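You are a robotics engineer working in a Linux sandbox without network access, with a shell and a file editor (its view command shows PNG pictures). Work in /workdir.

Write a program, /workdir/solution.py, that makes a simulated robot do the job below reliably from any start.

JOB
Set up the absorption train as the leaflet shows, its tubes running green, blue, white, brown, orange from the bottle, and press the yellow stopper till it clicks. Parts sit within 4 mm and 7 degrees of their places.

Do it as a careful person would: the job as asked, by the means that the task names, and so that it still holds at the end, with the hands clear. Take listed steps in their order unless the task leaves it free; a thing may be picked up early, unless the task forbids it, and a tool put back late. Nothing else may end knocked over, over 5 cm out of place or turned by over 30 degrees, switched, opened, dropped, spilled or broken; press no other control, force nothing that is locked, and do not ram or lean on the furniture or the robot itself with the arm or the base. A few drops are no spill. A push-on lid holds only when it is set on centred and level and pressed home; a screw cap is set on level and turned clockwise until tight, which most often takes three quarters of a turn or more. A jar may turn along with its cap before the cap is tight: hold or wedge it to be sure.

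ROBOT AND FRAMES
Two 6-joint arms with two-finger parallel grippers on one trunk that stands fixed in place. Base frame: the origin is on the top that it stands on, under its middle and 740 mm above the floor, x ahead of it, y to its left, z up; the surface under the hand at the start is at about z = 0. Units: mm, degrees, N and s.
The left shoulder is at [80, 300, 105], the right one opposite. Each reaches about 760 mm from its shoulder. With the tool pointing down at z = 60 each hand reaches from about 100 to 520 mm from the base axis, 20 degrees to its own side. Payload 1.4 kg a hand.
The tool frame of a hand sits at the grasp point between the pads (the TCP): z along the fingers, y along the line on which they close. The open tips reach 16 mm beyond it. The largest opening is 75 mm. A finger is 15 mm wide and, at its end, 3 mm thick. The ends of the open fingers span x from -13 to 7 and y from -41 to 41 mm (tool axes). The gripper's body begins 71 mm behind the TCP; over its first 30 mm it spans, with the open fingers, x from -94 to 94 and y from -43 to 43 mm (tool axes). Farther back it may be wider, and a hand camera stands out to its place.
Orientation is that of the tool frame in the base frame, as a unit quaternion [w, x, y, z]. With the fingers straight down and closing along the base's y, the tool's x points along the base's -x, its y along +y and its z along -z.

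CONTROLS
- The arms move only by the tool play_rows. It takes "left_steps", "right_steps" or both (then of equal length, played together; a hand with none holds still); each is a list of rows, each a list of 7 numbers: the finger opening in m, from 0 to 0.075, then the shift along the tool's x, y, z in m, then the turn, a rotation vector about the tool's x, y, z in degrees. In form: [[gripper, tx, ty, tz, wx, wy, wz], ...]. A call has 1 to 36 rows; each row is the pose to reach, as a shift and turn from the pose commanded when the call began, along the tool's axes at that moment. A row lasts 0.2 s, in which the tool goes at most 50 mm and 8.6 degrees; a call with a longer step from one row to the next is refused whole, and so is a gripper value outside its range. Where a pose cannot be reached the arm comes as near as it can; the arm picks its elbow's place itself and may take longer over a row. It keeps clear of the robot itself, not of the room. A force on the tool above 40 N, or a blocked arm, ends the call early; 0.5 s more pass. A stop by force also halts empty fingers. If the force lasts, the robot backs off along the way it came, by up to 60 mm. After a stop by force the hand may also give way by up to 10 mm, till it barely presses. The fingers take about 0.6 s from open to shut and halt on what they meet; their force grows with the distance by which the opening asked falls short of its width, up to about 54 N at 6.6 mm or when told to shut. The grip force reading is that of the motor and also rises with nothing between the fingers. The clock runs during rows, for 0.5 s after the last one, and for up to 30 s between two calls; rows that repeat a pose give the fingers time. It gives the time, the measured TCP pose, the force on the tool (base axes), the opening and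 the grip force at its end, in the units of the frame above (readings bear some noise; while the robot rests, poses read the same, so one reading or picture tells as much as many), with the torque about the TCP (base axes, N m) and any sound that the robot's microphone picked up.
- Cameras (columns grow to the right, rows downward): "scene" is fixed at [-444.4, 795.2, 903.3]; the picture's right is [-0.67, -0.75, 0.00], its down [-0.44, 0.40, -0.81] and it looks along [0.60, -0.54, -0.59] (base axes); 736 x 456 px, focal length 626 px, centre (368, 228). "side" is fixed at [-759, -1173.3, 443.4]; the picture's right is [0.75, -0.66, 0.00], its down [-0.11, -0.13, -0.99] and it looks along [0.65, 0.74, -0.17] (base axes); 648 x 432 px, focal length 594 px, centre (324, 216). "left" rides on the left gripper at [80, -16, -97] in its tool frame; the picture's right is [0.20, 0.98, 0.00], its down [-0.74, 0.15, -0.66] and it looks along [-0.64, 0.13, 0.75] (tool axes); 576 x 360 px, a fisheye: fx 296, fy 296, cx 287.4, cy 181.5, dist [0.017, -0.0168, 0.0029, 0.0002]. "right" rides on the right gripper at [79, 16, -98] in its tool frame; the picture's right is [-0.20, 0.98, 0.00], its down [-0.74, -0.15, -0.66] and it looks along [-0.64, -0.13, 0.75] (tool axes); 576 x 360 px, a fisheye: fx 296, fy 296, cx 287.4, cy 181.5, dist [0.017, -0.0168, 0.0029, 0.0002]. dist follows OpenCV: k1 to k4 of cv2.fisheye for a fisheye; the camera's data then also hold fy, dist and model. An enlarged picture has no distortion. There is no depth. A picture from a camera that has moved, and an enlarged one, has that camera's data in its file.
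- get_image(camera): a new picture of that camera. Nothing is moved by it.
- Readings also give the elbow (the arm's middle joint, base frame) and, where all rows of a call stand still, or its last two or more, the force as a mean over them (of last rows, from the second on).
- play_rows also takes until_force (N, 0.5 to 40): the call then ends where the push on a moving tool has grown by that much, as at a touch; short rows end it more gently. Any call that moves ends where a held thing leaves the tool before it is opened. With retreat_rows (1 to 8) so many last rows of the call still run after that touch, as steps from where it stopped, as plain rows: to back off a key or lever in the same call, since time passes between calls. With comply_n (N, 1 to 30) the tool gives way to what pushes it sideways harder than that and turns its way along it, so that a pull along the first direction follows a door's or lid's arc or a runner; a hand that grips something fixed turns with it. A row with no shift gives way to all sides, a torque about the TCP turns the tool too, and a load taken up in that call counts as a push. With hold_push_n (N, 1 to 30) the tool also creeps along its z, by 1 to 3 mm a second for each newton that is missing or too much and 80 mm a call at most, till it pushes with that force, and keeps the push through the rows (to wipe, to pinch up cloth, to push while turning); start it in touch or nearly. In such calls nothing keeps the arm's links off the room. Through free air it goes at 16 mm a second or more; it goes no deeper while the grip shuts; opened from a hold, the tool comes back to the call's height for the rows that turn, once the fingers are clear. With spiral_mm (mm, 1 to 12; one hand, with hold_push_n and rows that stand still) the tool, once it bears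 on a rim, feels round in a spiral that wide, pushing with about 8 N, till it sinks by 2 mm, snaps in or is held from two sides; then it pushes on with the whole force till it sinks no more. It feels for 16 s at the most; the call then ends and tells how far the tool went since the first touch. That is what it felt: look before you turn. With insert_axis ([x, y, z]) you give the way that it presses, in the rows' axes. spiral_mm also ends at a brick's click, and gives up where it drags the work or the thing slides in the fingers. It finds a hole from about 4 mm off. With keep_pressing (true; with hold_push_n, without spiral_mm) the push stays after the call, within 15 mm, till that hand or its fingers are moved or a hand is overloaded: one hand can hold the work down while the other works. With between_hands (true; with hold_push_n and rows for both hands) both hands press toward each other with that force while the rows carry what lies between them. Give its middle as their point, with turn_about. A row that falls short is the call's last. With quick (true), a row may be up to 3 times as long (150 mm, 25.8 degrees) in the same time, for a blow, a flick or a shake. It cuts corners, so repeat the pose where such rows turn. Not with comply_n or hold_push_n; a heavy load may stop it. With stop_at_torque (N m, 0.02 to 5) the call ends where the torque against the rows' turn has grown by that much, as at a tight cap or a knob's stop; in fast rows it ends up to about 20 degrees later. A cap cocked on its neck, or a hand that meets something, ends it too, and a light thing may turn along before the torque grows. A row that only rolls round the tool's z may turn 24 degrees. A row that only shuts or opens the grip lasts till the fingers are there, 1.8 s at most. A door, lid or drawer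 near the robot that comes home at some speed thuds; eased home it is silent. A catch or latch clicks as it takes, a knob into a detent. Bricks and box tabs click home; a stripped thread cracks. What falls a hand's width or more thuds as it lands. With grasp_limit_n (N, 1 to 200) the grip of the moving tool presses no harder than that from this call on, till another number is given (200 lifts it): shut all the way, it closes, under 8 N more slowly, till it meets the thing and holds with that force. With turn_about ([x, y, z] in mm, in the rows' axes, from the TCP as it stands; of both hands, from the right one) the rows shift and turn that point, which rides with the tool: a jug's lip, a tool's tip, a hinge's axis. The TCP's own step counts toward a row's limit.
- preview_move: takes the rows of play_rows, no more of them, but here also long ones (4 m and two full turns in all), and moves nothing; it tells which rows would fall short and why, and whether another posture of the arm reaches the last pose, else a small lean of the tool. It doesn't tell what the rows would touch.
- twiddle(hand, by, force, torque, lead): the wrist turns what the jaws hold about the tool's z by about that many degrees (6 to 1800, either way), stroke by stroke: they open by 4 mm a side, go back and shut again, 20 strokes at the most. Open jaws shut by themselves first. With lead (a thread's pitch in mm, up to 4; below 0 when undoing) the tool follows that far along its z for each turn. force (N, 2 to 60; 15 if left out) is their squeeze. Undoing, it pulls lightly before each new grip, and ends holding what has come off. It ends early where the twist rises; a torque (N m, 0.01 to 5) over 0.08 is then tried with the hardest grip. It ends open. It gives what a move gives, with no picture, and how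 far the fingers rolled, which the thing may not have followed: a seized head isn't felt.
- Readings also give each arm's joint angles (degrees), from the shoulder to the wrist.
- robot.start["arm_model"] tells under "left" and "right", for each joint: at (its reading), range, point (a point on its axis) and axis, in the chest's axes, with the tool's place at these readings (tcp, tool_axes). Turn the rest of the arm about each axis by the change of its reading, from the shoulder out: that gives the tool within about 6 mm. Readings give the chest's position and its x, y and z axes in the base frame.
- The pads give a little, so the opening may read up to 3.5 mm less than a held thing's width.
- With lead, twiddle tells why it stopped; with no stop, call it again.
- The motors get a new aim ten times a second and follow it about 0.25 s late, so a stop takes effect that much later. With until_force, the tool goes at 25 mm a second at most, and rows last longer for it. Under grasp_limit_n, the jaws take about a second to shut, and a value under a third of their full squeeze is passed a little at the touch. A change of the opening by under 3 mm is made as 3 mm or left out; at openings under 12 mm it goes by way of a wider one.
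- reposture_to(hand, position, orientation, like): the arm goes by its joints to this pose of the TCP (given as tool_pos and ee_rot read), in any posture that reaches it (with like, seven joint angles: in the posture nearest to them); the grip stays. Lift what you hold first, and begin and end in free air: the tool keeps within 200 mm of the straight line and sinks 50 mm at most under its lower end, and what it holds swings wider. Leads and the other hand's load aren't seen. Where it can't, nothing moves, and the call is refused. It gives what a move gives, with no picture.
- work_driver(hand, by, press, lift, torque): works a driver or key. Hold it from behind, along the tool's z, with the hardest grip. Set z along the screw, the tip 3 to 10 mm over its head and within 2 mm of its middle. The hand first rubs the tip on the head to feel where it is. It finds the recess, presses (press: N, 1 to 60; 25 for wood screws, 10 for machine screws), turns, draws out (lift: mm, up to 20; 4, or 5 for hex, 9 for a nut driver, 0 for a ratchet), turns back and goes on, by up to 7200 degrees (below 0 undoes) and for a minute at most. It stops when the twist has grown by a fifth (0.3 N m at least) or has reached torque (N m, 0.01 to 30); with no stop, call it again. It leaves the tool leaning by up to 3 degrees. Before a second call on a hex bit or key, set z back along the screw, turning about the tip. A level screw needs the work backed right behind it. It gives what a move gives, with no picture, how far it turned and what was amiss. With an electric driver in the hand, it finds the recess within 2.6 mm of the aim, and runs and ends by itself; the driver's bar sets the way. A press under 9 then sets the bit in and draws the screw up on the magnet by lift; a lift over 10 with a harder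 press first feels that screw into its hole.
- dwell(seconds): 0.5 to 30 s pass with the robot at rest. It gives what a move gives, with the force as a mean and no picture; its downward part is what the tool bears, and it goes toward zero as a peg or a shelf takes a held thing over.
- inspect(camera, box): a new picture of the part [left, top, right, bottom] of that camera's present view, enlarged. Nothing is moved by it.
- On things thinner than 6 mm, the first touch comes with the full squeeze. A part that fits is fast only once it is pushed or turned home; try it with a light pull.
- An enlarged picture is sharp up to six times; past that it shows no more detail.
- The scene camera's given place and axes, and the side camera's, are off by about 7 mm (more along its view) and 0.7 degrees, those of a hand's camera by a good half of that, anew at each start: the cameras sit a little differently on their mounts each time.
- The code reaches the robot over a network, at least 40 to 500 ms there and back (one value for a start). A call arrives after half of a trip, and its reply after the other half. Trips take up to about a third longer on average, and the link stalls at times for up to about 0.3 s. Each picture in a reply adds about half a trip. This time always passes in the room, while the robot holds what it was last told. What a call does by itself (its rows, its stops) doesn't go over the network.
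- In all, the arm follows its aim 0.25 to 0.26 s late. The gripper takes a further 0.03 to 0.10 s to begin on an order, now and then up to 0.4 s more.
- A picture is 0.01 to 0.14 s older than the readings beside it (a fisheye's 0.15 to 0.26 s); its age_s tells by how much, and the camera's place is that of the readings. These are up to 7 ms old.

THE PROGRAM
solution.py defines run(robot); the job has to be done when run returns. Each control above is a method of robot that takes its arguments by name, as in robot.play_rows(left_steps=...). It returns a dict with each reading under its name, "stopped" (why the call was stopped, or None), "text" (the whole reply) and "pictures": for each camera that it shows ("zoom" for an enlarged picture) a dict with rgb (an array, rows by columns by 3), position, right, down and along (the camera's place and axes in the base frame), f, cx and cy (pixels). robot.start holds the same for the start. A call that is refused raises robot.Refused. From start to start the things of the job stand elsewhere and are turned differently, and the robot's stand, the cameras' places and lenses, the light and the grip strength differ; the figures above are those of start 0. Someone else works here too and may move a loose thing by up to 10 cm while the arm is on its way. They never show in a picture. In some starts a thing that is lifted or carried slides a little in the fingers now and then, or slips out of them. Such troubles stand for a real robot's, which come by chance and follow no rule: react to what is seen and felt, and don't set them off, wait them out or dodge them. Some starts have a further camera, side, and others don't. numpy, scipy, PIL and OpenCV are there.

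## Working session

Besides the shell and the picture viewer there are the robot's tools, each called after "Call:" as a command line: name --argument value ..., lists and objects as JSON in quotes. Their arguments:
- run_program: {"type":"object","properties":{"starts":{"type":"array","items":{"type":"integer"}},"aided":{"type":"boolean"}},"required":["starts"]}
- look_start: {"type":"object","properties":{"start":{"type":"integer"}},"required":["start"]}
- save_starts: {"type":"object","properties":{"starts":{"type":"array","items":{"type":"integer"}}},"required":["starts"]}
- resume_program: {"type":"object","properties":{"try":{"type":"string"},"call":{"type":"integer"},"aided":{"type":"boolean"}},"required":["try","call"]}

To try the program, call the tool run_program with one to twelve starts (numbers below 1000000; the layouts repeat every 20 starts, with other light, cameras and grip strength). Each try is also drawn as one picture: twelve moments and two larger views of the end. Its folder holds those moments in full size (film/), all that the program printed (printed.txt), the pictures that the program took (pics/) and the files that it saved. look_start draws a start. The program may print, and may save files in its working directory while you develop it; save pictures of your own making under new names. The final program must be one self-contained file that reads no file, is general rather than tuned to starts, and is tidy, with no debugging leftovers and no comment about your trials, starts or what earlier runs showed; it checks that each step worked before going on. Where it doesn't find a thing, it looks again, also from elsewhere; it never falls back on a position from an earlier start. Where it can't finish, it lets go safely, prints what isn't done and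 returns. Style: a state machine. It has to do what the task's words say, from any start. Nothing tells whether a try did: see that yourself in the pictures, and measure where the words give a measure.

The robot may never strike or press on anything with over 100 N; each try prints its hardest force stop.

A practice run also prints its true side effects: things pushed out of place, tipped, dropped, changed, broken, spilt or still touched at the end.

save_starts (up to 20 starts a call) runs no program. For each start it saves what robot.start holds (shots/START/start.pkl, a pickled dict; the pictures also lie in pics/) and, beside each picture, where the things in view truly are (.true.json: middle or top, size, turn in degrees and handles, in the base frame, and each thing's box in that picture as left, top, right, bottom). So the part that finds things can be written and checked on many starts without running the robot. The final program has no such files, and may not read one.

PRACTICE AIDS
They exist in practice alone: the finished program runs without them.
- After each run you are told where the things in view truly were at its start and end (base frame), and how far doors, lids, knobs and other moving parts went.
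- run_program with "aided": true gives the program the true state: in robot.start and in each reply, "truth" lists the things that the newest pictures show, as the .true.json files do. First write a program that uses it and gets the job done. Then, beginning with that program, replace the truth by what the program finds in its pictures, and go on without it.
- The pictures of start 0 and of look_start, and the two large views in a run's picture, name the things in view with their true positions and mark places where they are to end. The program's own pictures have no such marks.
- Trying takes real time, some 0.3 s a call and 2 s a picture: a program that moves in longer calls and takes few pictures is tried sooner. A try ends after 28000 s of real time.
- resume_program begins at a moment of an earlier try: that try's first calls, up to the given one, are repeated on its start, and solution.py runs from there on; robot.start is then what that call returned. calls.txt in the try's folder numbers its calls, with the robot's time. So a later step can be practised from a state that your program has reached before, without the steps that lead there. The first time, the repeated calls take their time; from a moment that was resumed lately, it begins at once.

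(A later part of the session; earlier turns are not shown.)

```bash
cd /workdir && ls && wc -l src/*.py dev/*.py && cat src/a_geometry.py src/b_shapes.py
```

```text
dev
pics
runs
shots
solution.py
src
start0
tmp
   95 src/a_geometry.py
  216 src/b_shapes.py
  142 src/c_vision.py
  114 src/d_arm.py
  141 src/e_world.py
   32 dev/base.py
    6 dev/build.py
   38 dev/kin.py
   11 dev/lay.py
   23 dev/load.py
   12 dev/mont.py
  125 dev/vis.py
  955 total
"""Set up the absorption train as the leaflet shows.

The arms' readings are some millimetres and degrees off, so all fine work is
done by sight.  Edge models of the kit are fitted to the hand cameras'
pictures, and one Kalman filter holds the places of all things together with
the errors of both arms.  A state machine takes the parts one by one:
look, grasp, carry, align, insert, release, check.

Units are mm, degrees and N.  Poses are 4 x 4 matrices.
"""
import itertools

import cv2
import numpy as np
from numpy.linalg import inv, norm
from scipy.spatial import ConvexHull
from scipy.spatial.transform import Rotation

RANDOM = np.random.default_rng(0)


# ----------------------------------------------------------------- geometry

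def pose(rotation, position):
    matrix = np.eye(4)
    matrix[:3, :3] = Rotation.from_matrix(rotation).as_matrix()
    matrix[:3, 3] = position
    return matrix


def exp(steps):
    """Pose (or poses) from a shift and a rotation vector."""
    steps = np.asarray(steps, float)
    matrix = np.zeros(steps.shape[:-1] + (4, 4))
    matrix[..., :3, :3] = Rotation.from_rotvec(steps[..., 3:], degrees=True).as_matrix()
    matrix[..., :3, 3] = steps[..., :3]
    matrix[..., 3, 3] = 1
    return matrix


def log(matrix):
    turned = Rotation.from_matrix(matrix[..., :3, :3]).as_rotvec(degrees=True)
    return np.concatenate([matrix[..., :3, 3], turned], axis=-1)


def shift(x=0.0, y=0.0, z=0.0):
    return exp([x, y, z, 0, 0, 0])


def turn(x=0.0, y=0.0, z=0.0):
    return exp([0, 0, 0, x, y, z])


def rotate(matrix, vectors):
    return vectors @ np.swapaxes(matrix[..., :3, :3], -1, -2)


def apply(matrix, points):
    return rotate(matrix, points) + matrix[..., None, :3, 3]


def unit(vectors):
    return vectors / (norm(vectors, axis=-1, keepdims=True) + 1e-9)


def angle(a, b):
    return np.degrees(np.arccos(np.clip(unit(a) @ unit(b), -1, 1)))


def heading(vector):
    return np.degrees(np.arctan2(vector[1], vector[0]))


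def difference(a, b):
    """Shift and turn, in base axes, that take the pose a to the pose b."""
    return np.r_[b[:3, 3] - a[:3, 3], log(b @ inv(a))[3:]]


def displaced(matrix, step):
    """The pose moved by a shift and a turn in base axes."""
    return pose(exp(step)[:3, :3] @ matrix[:3, :3], matrix[:3, 3] + step[:3])


def between(a, b, stride, swing):
    """Evenly spaced poses on the straight way from a to b, without a."""
    step = log(inv(a) @ b)
    count = int(max(norm(step[:3]) / stride, norm(step[3:]) / swing)) + 1
    return a @ exp(np.arange(1, count + 1)[:, None] / count * step)


def pointing(azimuth, tilt):
    """The tool leaning from straight down toward an azimuth, its fingers closing level."""
    return turn(z=azimuth) @ turn(y=180 - tilt)


# ------------------------------------------------------- models of the things

# What grows across an edge toward its inner side, as weights of red, green and blue.
ANY = (0.0, 0.0, 0.0)
LIGHT = (0.58, 0.58, 0.58)
DARK = (-0.58, -0.58, -0.58)
RED = (0.8, -0.5, -0.3)
YELLOW = (0.45, 0.35, -0.8)
PURPLE = (0.4, -1.2, 0.5)

ROUND = 32
PITCH = 50.0            # from slot to slot in the rack, and from plug to plug on a bridge
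NECK = 19.0             # from the middle of a tube or the bottle to either socket
HEIGHT = 120.0          # of a tube and of the bottle
PLUG = 12.0             # how far a plug goes into a socket
RACK_FLOOR, RACK_TOP = 15.0, 81.0
TRAY_FLOOR, STAND_TOP, CUP_TOP = 4.0, 54.0, 17.0
STAND_SLOTS = [shift(46.0 * i, 0, TRAY_FLOOR) for i in range(-2, 3)]
BRIDGE_CUPS = [(58, -85), (58, -25), (-58, -85), (-58, -25), (-58, 35)]
GUARD_CUP, FUNNEL_CUP, STOPPER_CUP = (50, 95), (-50, 95), (58, 35)


def circle(radius, z, x=0.0, y=0.0):
    around = np.arange(ROUND) * 2 * np.pi / ROUND
    return np.c_[x + radius * np.cos(around), y + radius * np.sin(around), np.full(ROUND, z)]


def rectangle(length, width, z, x=0.0, y=0.0):
    corners = np.array([(-1, -1, 0), (1, -1, 0), (1, 1, 0), (-1, 1, 0)])
    return corners * (length / 2, width / 2, 0) + (x, y, z)


class Piece:
    """A convex solid.  With a cue its outline is an edge to look for, except between seam points."""

    def __init__(self, points, cue=None, seams=None, hides=True):
        self.points = np.asarray(points, float)
        self.cue, self.hides = cue, hides
        self.seams = np.zeros(len(self.points), int) if seams is None else seams
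        self.centre = (self.points.max(0) + self.points.min(0)) / 2
        self.radius = norm(self.points - self.centre, axis=1).max()
        self.planes = np.unique(ConvexHull(self.points).equations.round(3), axis=0)

    def outline(self, eye):
        """The outline seen from the eye, counter-clockwise, as starts and ends of segments."""
        along = unit(self.centre - eye)
        right = unit(np.cross(along, (0.013, 0.021, 1)))
        seen = (self.points - eye) @ np.c_[right, np.cross(right, along), along]
        if seen[:, 2].min() < 5:
            return np.zeros((0, 3)), np.zeros((0, 3))
        first = cv2.convexHull(np.float32(1000 * seen[:, :2] / seen[:, 2:]), returnPoints=False)[:, 0]
        second = np.roll(first, -1)
        real = (self.seams[first] == 0) | (self.seams[first] != self.seams[second])
        return self.points[first[real]], self.points[second[real]]

    def blocks(self, eye, points):
        """For each point, whether the piece lies between it and the eye."""
        height = self.planes[:, :3] @ eye + self.planes[:, 3] + 0.1
        rate = (points - eye) @ self.planes[:, :3].T
        crossing = -height / np.where(np.abs(rate) < 1e-9, 1e-9, rate)
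        enters = np.where(rate < 0, crossing, 0).max(1)
        leaves = np.where(rate >= 0, crossing, 1).min(1)
        return enters < np.minimum(leaves, 0.997)


def lathe(profile, cue=None, x=0.0, y=0.0, place=np.eye(4), seams=(), hides=True):
    """A convex turned solid from (height, radius) pairs; seams are rings that show no edge."""
    points = np.vstack([circle(radius, z, x, y) for z, radius in profile])
    marks = np.repeat([i + 1 if i in seams else 0 for i in range(len(profile))], ROUND)
    return Piece(apply(place, points), cue, marks, hides)


def block(length, width, low, high, cue=None, x=0.0, y=0.0, corner=0.0, bevel=0.0, hides=True):
    """A box with rounded upright corners and bevelled top and bottom."""
    layers = [(low, bevel), (low + 0.3 * bevel, 0.3 * bevel), (low + bevel, 0),
              (high - bevel, 0), (high - 0.3 * bevel, 0.3 * bevel), (high, bevel)]
    points = [circle(corner - inset, z, cx, cy)[::2] for z, inset in layers
              for cx, cy, _ in rectangle(length - 2 * corner, width - 2 * corner, 0, x, y)]
    points = np.unique(np.vstack(points).round(3), axis=0)
    return Piece(points[ConvexHull(points).vertices], cue, hides=hides)


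class Shape:
    """Convex pieces, and closed level lines (with their cues) that show from above."""

    def __init__(self, pieces, lines=()):
        self.pieces, self.lines = list(pieces), list(lines)

    def __add__(self, other):
        return Shape(self.pieces + other.pieces, self.lines + other.lines)

    def edges(self, eye, spacing):
        """Rows of point, direction and cue along the edges, an angle of spacing (rad) apart."""
        runs = [(*piece.outline(eye), piece.cue) for piece in self.pieces if piece.cue]
        runs += [(line, np.roll(line, -1, 0), cue) for line, cue in self.lines if eye[2] > line[0, 2] + 8]
        rows = [np.zeros((0, 9))]
        for start, end, cue in runs:
            reach = np.r_[0, np.cumsum(norm(unit(end - eye) - unit(start - eye), axis=1))]
            marks = np.arange(spacing / 2, reach[-1], spacing)
            i = np.searchsorted(reach, marks) - 1
            share = (marks - reach[i]) / (reach[i + 1] - reach[i])
            step = end[i] - start[i]
            rows.append(np.c_[start[i] + share[:, None] * step, unit(step), np.tile(cue, (len(i), 1))])
        return np.vstack(rows)

    def points(self):
        return np.vstack([piece.points for piece in self.pieces])


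def socket(top, y=0.0):
    return Shape([lathe([(top - 14, 10.4), (top, 10.4)], ANY, y=y, seams=[1])],
                 [(circle(10.4, top, y=y), LIGHT), (circle(8.25, top, y=y), DARK)])


def plug(cue, x=0.0):
    return Shape([lathe([(0, 6.0), (PLUG, 8.0)], cue, x, seams=[1]),
                  lathe([(PLUG, 9.5), (PLUG + 9, 9.5)], cue, x)])


def tube_shape():
    limbs = [lathe([(27, 8), (106, 8)], ANY, y=y, seams=[0, 1]) for y in (-NECK, NECK)]
    bend = Piece([point for a in range(0, 181, 30)
                  for point in apply(shift(z=27) @ turn(x=-a), circle(8, 0, y=NECK)[::4])])
    return Shape(limbs + [bend]) + socket(HEIGHT, -NECK) + socket(HEIGHT, NECK)


def bottle_shape():
    body = block(40, 62, 0, 92, ANY, corner=4, bevel=3, hides=False)
    filling = block(35, 57, 4, 22, LIGHT, corner=3, bevel=2, hides=False)
    return Shape([body, filling]) + socket(HEIGHT, -NECK) + socket(HEIGHT, NECK)


def bridge_shape():
    sleeve = lathe([(-15, 6.5), (15, 6.5)], RED, place=shift(z=44) @ turn(y=90))
    legs = [Piece(np.vstack([circle(4.5, 21, x), circle(4.5, 40, x), circle(4.5, 48, 0.7 * x)]))
            for x in (-PITCH / 2, PITCH / 2)]
    return Shape([sleeve] + legs) + plug(RED, -PITCH / 2) + plug(RED, PITCH / 2)


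def funnel_shape():
    bulb = lathe([(40, 4), (61, 17), (75, 17), (88, 10)], ANY, seams=[0, 3])
    cock = lathe([(-13, 4.5), (13, 4.5)], place=shift(z=32) @ turn(y=90))
    return Shape([bulb, cock, lathe([(21, 4), (40, 4)])]) + plug(DARK) + socket(104)


def guard_shape():
    return Shape([lathe([(21, 6), (28, 9), (70, 9), (76, 4)], PURPLE, seams=[0]),
                  lathe([(76, 3.5), (88, 3.5)], ANY, seams=[0])]) + plug(DARK)


def stopper_shape():
    return Shape([lathe([(21, 8), (31, 8)], YELLOW, seams=[0])]) + plug(YELLOW)


def rack_shape():
    holes = [rectangle(41.2, 63.4, RACK_TOP, -2.5 * PITCH)]
    holes += [rectangle(17, 55, RACK_TOP, (i - 1.5) * PITCH) for i in range(5)]
    return Shape([block(312, 80, RACK_FLOOR, RACK_TOP, x=-1), block(324, 100, 0, RACK_FLOOR, DARK, x=-1, corner=2)],
                 [(hole, DARK) for hole in holes] + [(rectangle(311.5, 79.7, RACK_TOP, -1), LIGHT)])


def stand_shape():
    holes = [(rectangle(18.3, 56.5, STAND_TOP, slot[0, 3]), ANY) for slot in STAND_SLOTS]
    return Shape([block(225, 80, TRAY_FLOOR, STAND_TOP),
                  block(250, 260, 0, 9, DARK, y=-51, corner=12, bevel=2, hides=False)],
                 holes + [(rectangle(225, 80.4, STAND_TOP), ANY)])


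def tray_shape():
    spots = [(x + side * PITCH / 2, y) for x, y in BRIDGE_CUPS for side in (-1, 1)]
    spots += [GUARD_CUP, FUNNEL_CUP, STOPPER_CUP]
    cups = [lathe([(TRAY_FLOOR, 11), (CUP_TOP, 11)], DARK, x, y, seams=[1]) for x, y in spots]
    return Shape(cups + [block(250, 260, 0, 9, DARK, corner=12, bevel=2, hides=False)])


TUBE, BOTTLE, BRIDGE = tube_shape(), bottle_shape(), bridge_shape()
FUNNEL, GUARD, STOPPER = funnel_shape(), guard_shape(), stopper_shape()
RACK, STAND, TRAY = rack_shape(), stand_shape(), tray_shape()

# A finger as (x, thickness, z) in tool axes, from its tip back.
FINGER = [[(6, 2.8, 15), (-6.1, 2.8, 15), (6.1, 6.3, -5), (-23, 6.3, -5)],
          [(6.1, 6.3, -5), (-23, 6.3, -5), (9, 24, -62), (-62, 10, -62)]]
HAND_BODY = [block(80, 96, -92, -66, x=-8), lathe([(-200, 33), (-92, 33)]), block(80, 70, -215, -135, x=-45)]


class Fingers(Shape):
    """A hand at a given opening.  The fingertips' edges tie its camera to the tool."""

    def __init__(self, opening):
        self.half = opening / 2
        super().__init__(Piece([(x, side * (self.half + y), z) for x, thick, z in part for y in (0, thick)])
                         for part in FINGER for side in (-1, 1))

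    def edges(self, eye, spacing):
        corners = np.array([(6.1, 6.3, -5), (6, 2.8, 15), (6, 0, 15), (-6.1, 0, 15), (-31.7, 0.7, -15)])
        rows = []
        for side in (-1, 1):
            line = (corners + (0, self.half, 0)) * (1, side, 1)
            for start, end, count in zip(line, line[1:], (12, 3, 6, 16)):
                points = start + (np.arange(count)[:, None] + 0.5) / count * (end - start)
                rows.append(np.c_[points, np.tile(np.r_[side * unit(end - start), DARK], (count, 1))])
        return np.vstack(rows)


def skin(pieces, gap=9.0):
    """Points that cover the surfaces of the pieces, about a gap apart."""
    found = []
    for piece in pieces:
        for a, b, c in piece.points[ConvexHull(piece.points).simplices]:
            n = int(max(norm(a - b), norm(b - c), norm(c - a)) / gap) + 1
            found += [(i * a + j * b + (n - i - j) * c) / n for i in range(n + 1) for j in range(n + 1 - i)]
    found = np.array(found)
    found = found[np.argsort(-norm(found - found.mean(0), axis=1))]
    return found[np.unique(np.floor(found / (0.7 * gap)), axis=0, return_index=True)[1]]
```

```bash
cd /workdir && cat src/c_vision.py src/d_arm.py
```

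```text
# ------------------------------------------------------------------- vision

class Shot:
    """A picture with its camera, and the fitting of edge models to it."""

    def __init__(self, picture):
        self.rgb, self.focal = picture["rgb"], picture["f"]
        self.middle = np.array([picture["cx"], picture["cy"]]) - 0.5
        self.bend = picture["dist"] if picture.get("model") == "fisheye" else None
        self.place = pose(np.c_[picture["right"], picture["down"], picture["along"]], picture["position"])
        self.size = np.array(self.rgb.shape[1::-1])
        image = np.float32(self.rgb)
        self.image = image / (cv2.GaussianBlur(image.mean(2), (0, 0), 10)[..., None] + 30)
        self.sharp = cv2.GaussianBlur(self.image, (0, 0), 0.9)
        grain = np.median(norm(self.sharp[:, 1:] - self.sharp[:, :-1], axis=2))
        self.faint = max(0.008, 1.3 * grain)
        self.slopes = {}

    def pixels(self, points):
        if self.bend is None:
            return points[..., :2] / np.maximum(points[..., 2:], 1) * self.focal + self.middle
        aside = np.hypot(points[..., :1], points[..., 1:2]) + 1e-6
        off_axis = np.minimum(np.arctan2(aside, points[..., 2:]), 1.5)
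        square = off_axis * off_axis
        k1, k2, k3, k4 = map(float, self.bend)
        bent = off_axis * (1 + square * (k1 + square * (k2 + square * (k3 + square * k4))))
        return points[..., :2] * (bent * self.focal / aside) + self.middle

    def inside(self, pixels, margin=3):
        x, y = pixels[..., 0], pixels[..., 1]
        return (x > margin) & (y > margin) & (x < self.size[0] - 1 - margin) & (y < self.size[1] - 1 - margin)

    def project(self, view, edges):
        """Pixels of the edge points and their inward normals, for one view or many."""
        points = apply(view, edges[:, :3])
        pixels = self.pixels(points)
        along = unit(self.pixels(points + 0.3 * rotate(view, edges[:, 3:6])) - pixels)
        return pixels, along[..., ::-1] * (1, -1)

    @staticmethod
    def response(change, cues):
        """How much a change of colour looks like the expected edge."""
        signed = np.einsum("...c,...c->...", change, cues)
        return np.where(cues.any(-1), signed, np.sqrt(np.einsum("...c,...c->...", change, change)))

    def score(self, views, edges, blur):
        """For each view, how well the edges lie on the picture's at this blur (0 to 1)."""
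        if blur not in self.slopes:
            soft = cv2.GaussianBlur(self.image, (0, 0), blur)
            self.slopes[blur] = np.stack(np.gradient(soft, axis=(1, 0)), axis=2) * np.float32(blur ** 0.8)
        cues, scores = np.float32(edges[:, 6:]), []
        for part in np.array_split(views, len(views) * len(edges) // 100000 + 1):
            pixels, normals = self.project(part, edges)
            seen = self.inside(pixels)
            x, y = np.moveaxis(np.int32(pixels * seen[..., None] + 0.5), -1, 0)
            slope, normals = self.slopes[blur][y, x], np.float32(normals)
            across = slope[..., 0, :] * normals[..., :1] + slope[..., 1, :] * normals[..., 1:]
            along = slope[..., 0, :] * normals[..., 1:] - slope[..., 1, :] * normals[..., :1]
            clear = np.maximum(self.response(across, cues) - 1.5 * np.abs(self.response(along, cues)), 0)
            scores.append((seen * clear / (clear + 2.5 * self.faint)).mean(1))
        return np.concatenate(scores)

    def nearest_edges(self, pixels, normals, cues, reach):
        """Offset along each normal to the likeliest edge, and how clear that is (0 to 1)."""
        offsets = np.arange(-reach - 1, reach + 1.01, 0.5)
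        grid = np.float32(pixels[:, None] + offsets[:, None] * normals[:, None])
        aside = np.float32(normals[:, None, ::-1] * (1, -1))
        profile = np.mean([cv2.remap(self.sharp, grid + np.float32(k) * aside, None, cv2.INTER_LINEAR,
                                     borderMode=cv2.BORDER_REPLICATE) for k in (-2, -1, 0, 1, 2)], axis=0)
        slope = self.response(profile[:, 2:] - profile[:, :-2], cues[:, None])
        before, here, after = slope[:, :-2], slope[:, 1:-1], slope[:, 2:]
        peaks = np.where((here >= before) & (here > after), np.maximum(here, 0), 0)
        offsets = offsets[2:-2]
        best = (np.arange(len(pixels)),
                np.argmax(peaks / (peaks + 4 * self.faint) * np.exp(-(offsets / reach) ** 2), axis=1))
        fine = 0.25 * (before - after)[best] / np.minimum((before - 2 * here + after)[best], -1e-9)
        clearness = np.clip(peaks[best] / self.faint - 0.7, 0, 1) * self.inside(pixels)
        return offsets[best[1]] + np.clip(fine, -0.25, 0.25), clearness

    def sensitivity(self, view, step, edges):
        """How far each edge point moves along its normal with each part of the step."""
        pixels, normals = self.project(view @ exp(step), edges)
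        moved = self.pixels(apply(view @ exp(step + 0.01 * np.eye(6)), edges[:, :3]))
        return pixels, normals, ((moved - pixels) * normals).sum(-1).T / 0.01

    def search(self, view, doubt, edges):
        """The likeliest few steps from the expected view, within the covariance doubt."""
        edges = edges[::len(edges) // 110 + 1]
        _, _, slopes = self.sensitivity(view, np.zeros(6), edges)
        grip = slopes.T @ slopes / len(edges)
        spreads = np.sqrt(np.abs(np.linalg.eigvals(grip @ doubt)))
        blurs = [blur for blur in (6.0, 3.0) if spreads.max() > 2.2 * blur] + [1.5]
        count = int(np.clip(60 * np.prod(1 + spreads / blurs[0]), 500, 50000))
        steps = 1.2 * RANDOM.normal(size=(count, 6)) @ np.linalg.cholesky(doubt).T
        weight = inv(doubt)

        def merit(tried, blur):
            return self.score(view @ exp(tried), edges, blur) - 0.002 * ((tried @ weight) * tried).sum(1)

        keep = 60 if count > 10000 else 14
        steps = steps[np.argsort(-merit(steps, blurs[0]))[:keep]]
        for blur in blurs:
            for stride in (0.8, 0.5, 0.3):
                spread = np.linalg.cholesky(inv(weight + grip / blur ** 2)) * stride
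                tried = steps[:, None] + RANDOM.normal(size=(len(steps), 30, 6)) @ spread.T
                tried[:, 0] = steps
                merits = merit(tried.reshape(-1, 6), blur).reshape(len(steps), -1)
                steps = tried[np.arange(len(steps)), merits.argmax(1)]
            steps = steps[np.argsort(-merits.max(1))[:max(8, len(steps) // 2)]]
        distinct = []
        for step in steps:
            if all((step - other) @ grip @ (step - other) > 4 for other in distinct):
                distinct.append(step)
        return distinct[:3]

    def polish(self, view, doubt, step, edges_at):
        """Fit closely.  Gives the step, its covariance, and the share and number of edge points found."""
        weight = inv(doubt)
        for reach in (5, 3.5, 2.5, 2):
            if reach in (5, 2.5):
                edges = edges_at(view @ exp(step))
            if len(edges) < 12:
                return step, doubt, 0.0, 0
            pixels, normals, slopes = self.sensitivity(view, step, edges)
            offsets, clearness = self.nearest_edges(pixels, normals, edges[:, 6:], reach)
            change = np.zeros(6)
            for _ in range(6):
                misses = offsets - slopes @ change
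                trust = 2 * clearness / (1 + (misses / (0.3 * reach)) ** 2) ** 2
                information = slopes.T @ (slopes * trust[:, None]) + weight
                change = np.linalg.solve(information, slopes.T @ (trust * offsets) - weight @ step)
            step = step + change
        found = clearness * np.exp(-(misses / 1.0) ** 2)
        return step, inv(information), found.mean(), found.sum()

    def colour(self, points):
        """The median colour at those of the points (camera axes) that are in the picture."""
        pixels = self.pixels(points)
        x, y = np.int32(pixels[self.inside(pixels)] + 0.5).T
        return np.median(self.rgb[y, x], axis=0) if len(x) > 5 else None


# --------------------------------------------------------------------- arms

JOINTS = [0, 1, 3, 4, 5, 6]
WIDE_OPEN = 75.0


class Chain:
    """Kinematics of one arm, for many postures at once."""

    def __init__(self, start, side):
        model = start["arm_model"][side]
        chest = pose(np.transpose(start["chest axes"]), start["chest position"])
        self.zero = np.array(model["at"])[JOINTS]
        self.limits = np.array(model["range"])[JOINTS] + np.outer([0, 0, 1, 0, 0, 0], (10, 0))
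        self.points = apply(chest, np.array(model["point"])[JOINTS])
        self.axes = unit(rotate(chest, np.array(model["axis"])[JOINTS]))
        self.tool = chest @ pose(np.transpose(model["tool_axes"]), model["tcp"])
        self.foot = self.points[0] * (1, 1, 0)

    def forward(self, angles):
        """Tool poses, and the points and axes of the joints."""
        link, points, axes = np.tile(np.eye(4), (len(angles), 1, 1)), [], []
        for point, axis, turned in zip(self.points, self.axes, (angles - self.zero).T):
            points.append(link[:, :3, :3] @ point + link[:, :3, 3])
            axes.append(link[:, :3, :3] @ axis)
            joint = exp(np.outer(turned, np.r_[0, 0, 0, axis]))
            joint[:, :3, 3] = point - joint[:, :3, :3] @ point
            link = link @ joint
        return link @ self.tool, np.stack(points, 1), np.stack(axes, 1)

    def solve(self, goals):
        """Joint angles for the poses, and how many degrees they keep from the limits (below 0: out of reach)."""
        wrist = goals[:, :3, 3] - 165 * goals[:, :3, 2]
        outward = heading((goals[:, :3, 3] + 3 * wrist - 4 * self.foot).T)
        roll = (outward - heading(goals[:, :3, 1].T) + 270) % 360 - 180
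        sense = self.axes[0, 2]
        angles = np.tile([0.0, 20, 70, 55, 90, 0], (len(goals), 1))
        angles[:, 0], angles[:, 5] = sense * outward, sense * np.clip(roll, -110, 110)
        for _ in range(22):
            tools, points, axes = self.forward(angles)
            turned = Rotation.from_matrix(goals[:, :3, :3] @ tools[:, :3, :3].swapaxes(1, 2)).as_rotvec()
            error = np.c_[goals[:, :3, 3] - tools[:, :3, 3], 200 * turned]
            if np.abs(error).max() < 0.05:
                break
            slopes = np.concatenate([np.cross(axes, tools[:, None, :3, 3] - points), 200 * axes], axis=2)
            step = np.linalg.solve(slopes @ slopes.swapaxes(1, 2) + 30 * np.eye(6), slopes @ error[..., None])[..., 0]
            angles += np.degrees(step / np.maximum(1, np.abs(step).max(1, keepdims=True) / 0.35))
        room = np.minimum(angles - self.limits[:, 0], self.limits[:, 1] - angles).min(1)
        return angles, np.where(norm(error, axis=1) < 1, room, -30)

    def loads(self, angles):
        """Rough torques (N m) of the arm's own weight about its joints."""
        tools, points, axes = self.forward(angles)
        ends = np.concatenate([points[:, 1:], (tools[:, :3, 3] - 50 * tools[:, :3, 2])[:, None]], axis=1)
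        middles, torques = (points + ends) / 2, np.zeros(angles.shape)
        for link, mass in enumerate((0, 1.3, 1.0, 0.4, 0.35, 0.6)):
            levers = middles[:, link, None] - points[:, :link + 1]
            torques[:, :link + 1] += (np.cross(levers, (0, 0, -0.0098 * mass)) * axes[:, :link + 1]).sum(-1)
        return torques


class Arm:
    """An arm's readings, and the errors that lie between them and the truth."""

    BASE, OFFSET, SAG, MOUNT, REST = slice(0, 6), slice(6, 12), slice(12, 18), slice(18, 24), slice(24, 30)
    DOUBT = np.r_[6, 6, 6, 0.3, 0.3, 0.3, 1.5, 1.5, 1.5, 2.5, 2.5, 2.5, 0, 0.2, 0.2, 0.8, 0.8, 0,
                  4, 4, 4, 0.25, 0.25, 0.25, 0.8, 0.8, 0.8, 0.3, 0.3, 0.3]
    parent = None

    def __init__(self, start, side):
        self.name, self.chain = side, Chain(start, side)
        self.errors = np.zeros(len(self.DOUBT))
        self.take(start)
        self.lens = inv(self.read) @ Shot(start["pictures"][side]).place
        self.command, self.lag = self.read, np.zeros(6)
        self.opening, self.seen_at = WIDE_OPEN, self.angles

    def take(self, reply):
        w, x, y, z = reply[self.name + "_ee_rot"]
        self.read = pose(Rotation.from_quat([x, y, z, w]).as_matrix(), reply[self.name + "_tool_pos"])
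        self.angles = np.array(reply[self.name + "_joint angles"])[JOINTS]
        self.width = reply[self.name + "_width"]
        self.force = np.array(reply[self.name + "_ft_force"])

    def truth(self, reads, angles):
        """Where the tool truly is at these readings."""
        bent = angles + self.errors[self.OFFSET] + self.errors[self.SAG] * self.chain.loads(angles)
        correction = self.chain.forward(bent)[0] @ inv(self.chain.forward(angles)[0])
        return exp(self.errors[self.BASE]) @ correction @ reads @ exp(self.errors[self.REST])

    def readings_for(self, goals):
        """The readings that put the tool truly at the goals, and the room left in the joints."""
        reads = inv(self.place() @ inv(self.read)) @ goals
        for _ in range(2):
            angles, room = self.chain.solve(reads)
            reads = reads @ inv(self.truth(reads, angles)) @ goals
        return reads, room

    def place(self):
        return self.truth(self.read[None], self.angles[None])[0]

    def eye(self):
        """The camera in the tool's frame."""
        return displaced(self.lens, self.errors[self.MOUNT])

    def nudge(self, step):
        self.errors = self.errors + step

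    def hull(self, opening):
        """The solid pieces of the hand, in the tool's frame."""
        camera = lathe([(-22, 14), (3, 14)], place=self.eye())
        return Fingers(opening).pieces + HAND_BODY + [camera]
```

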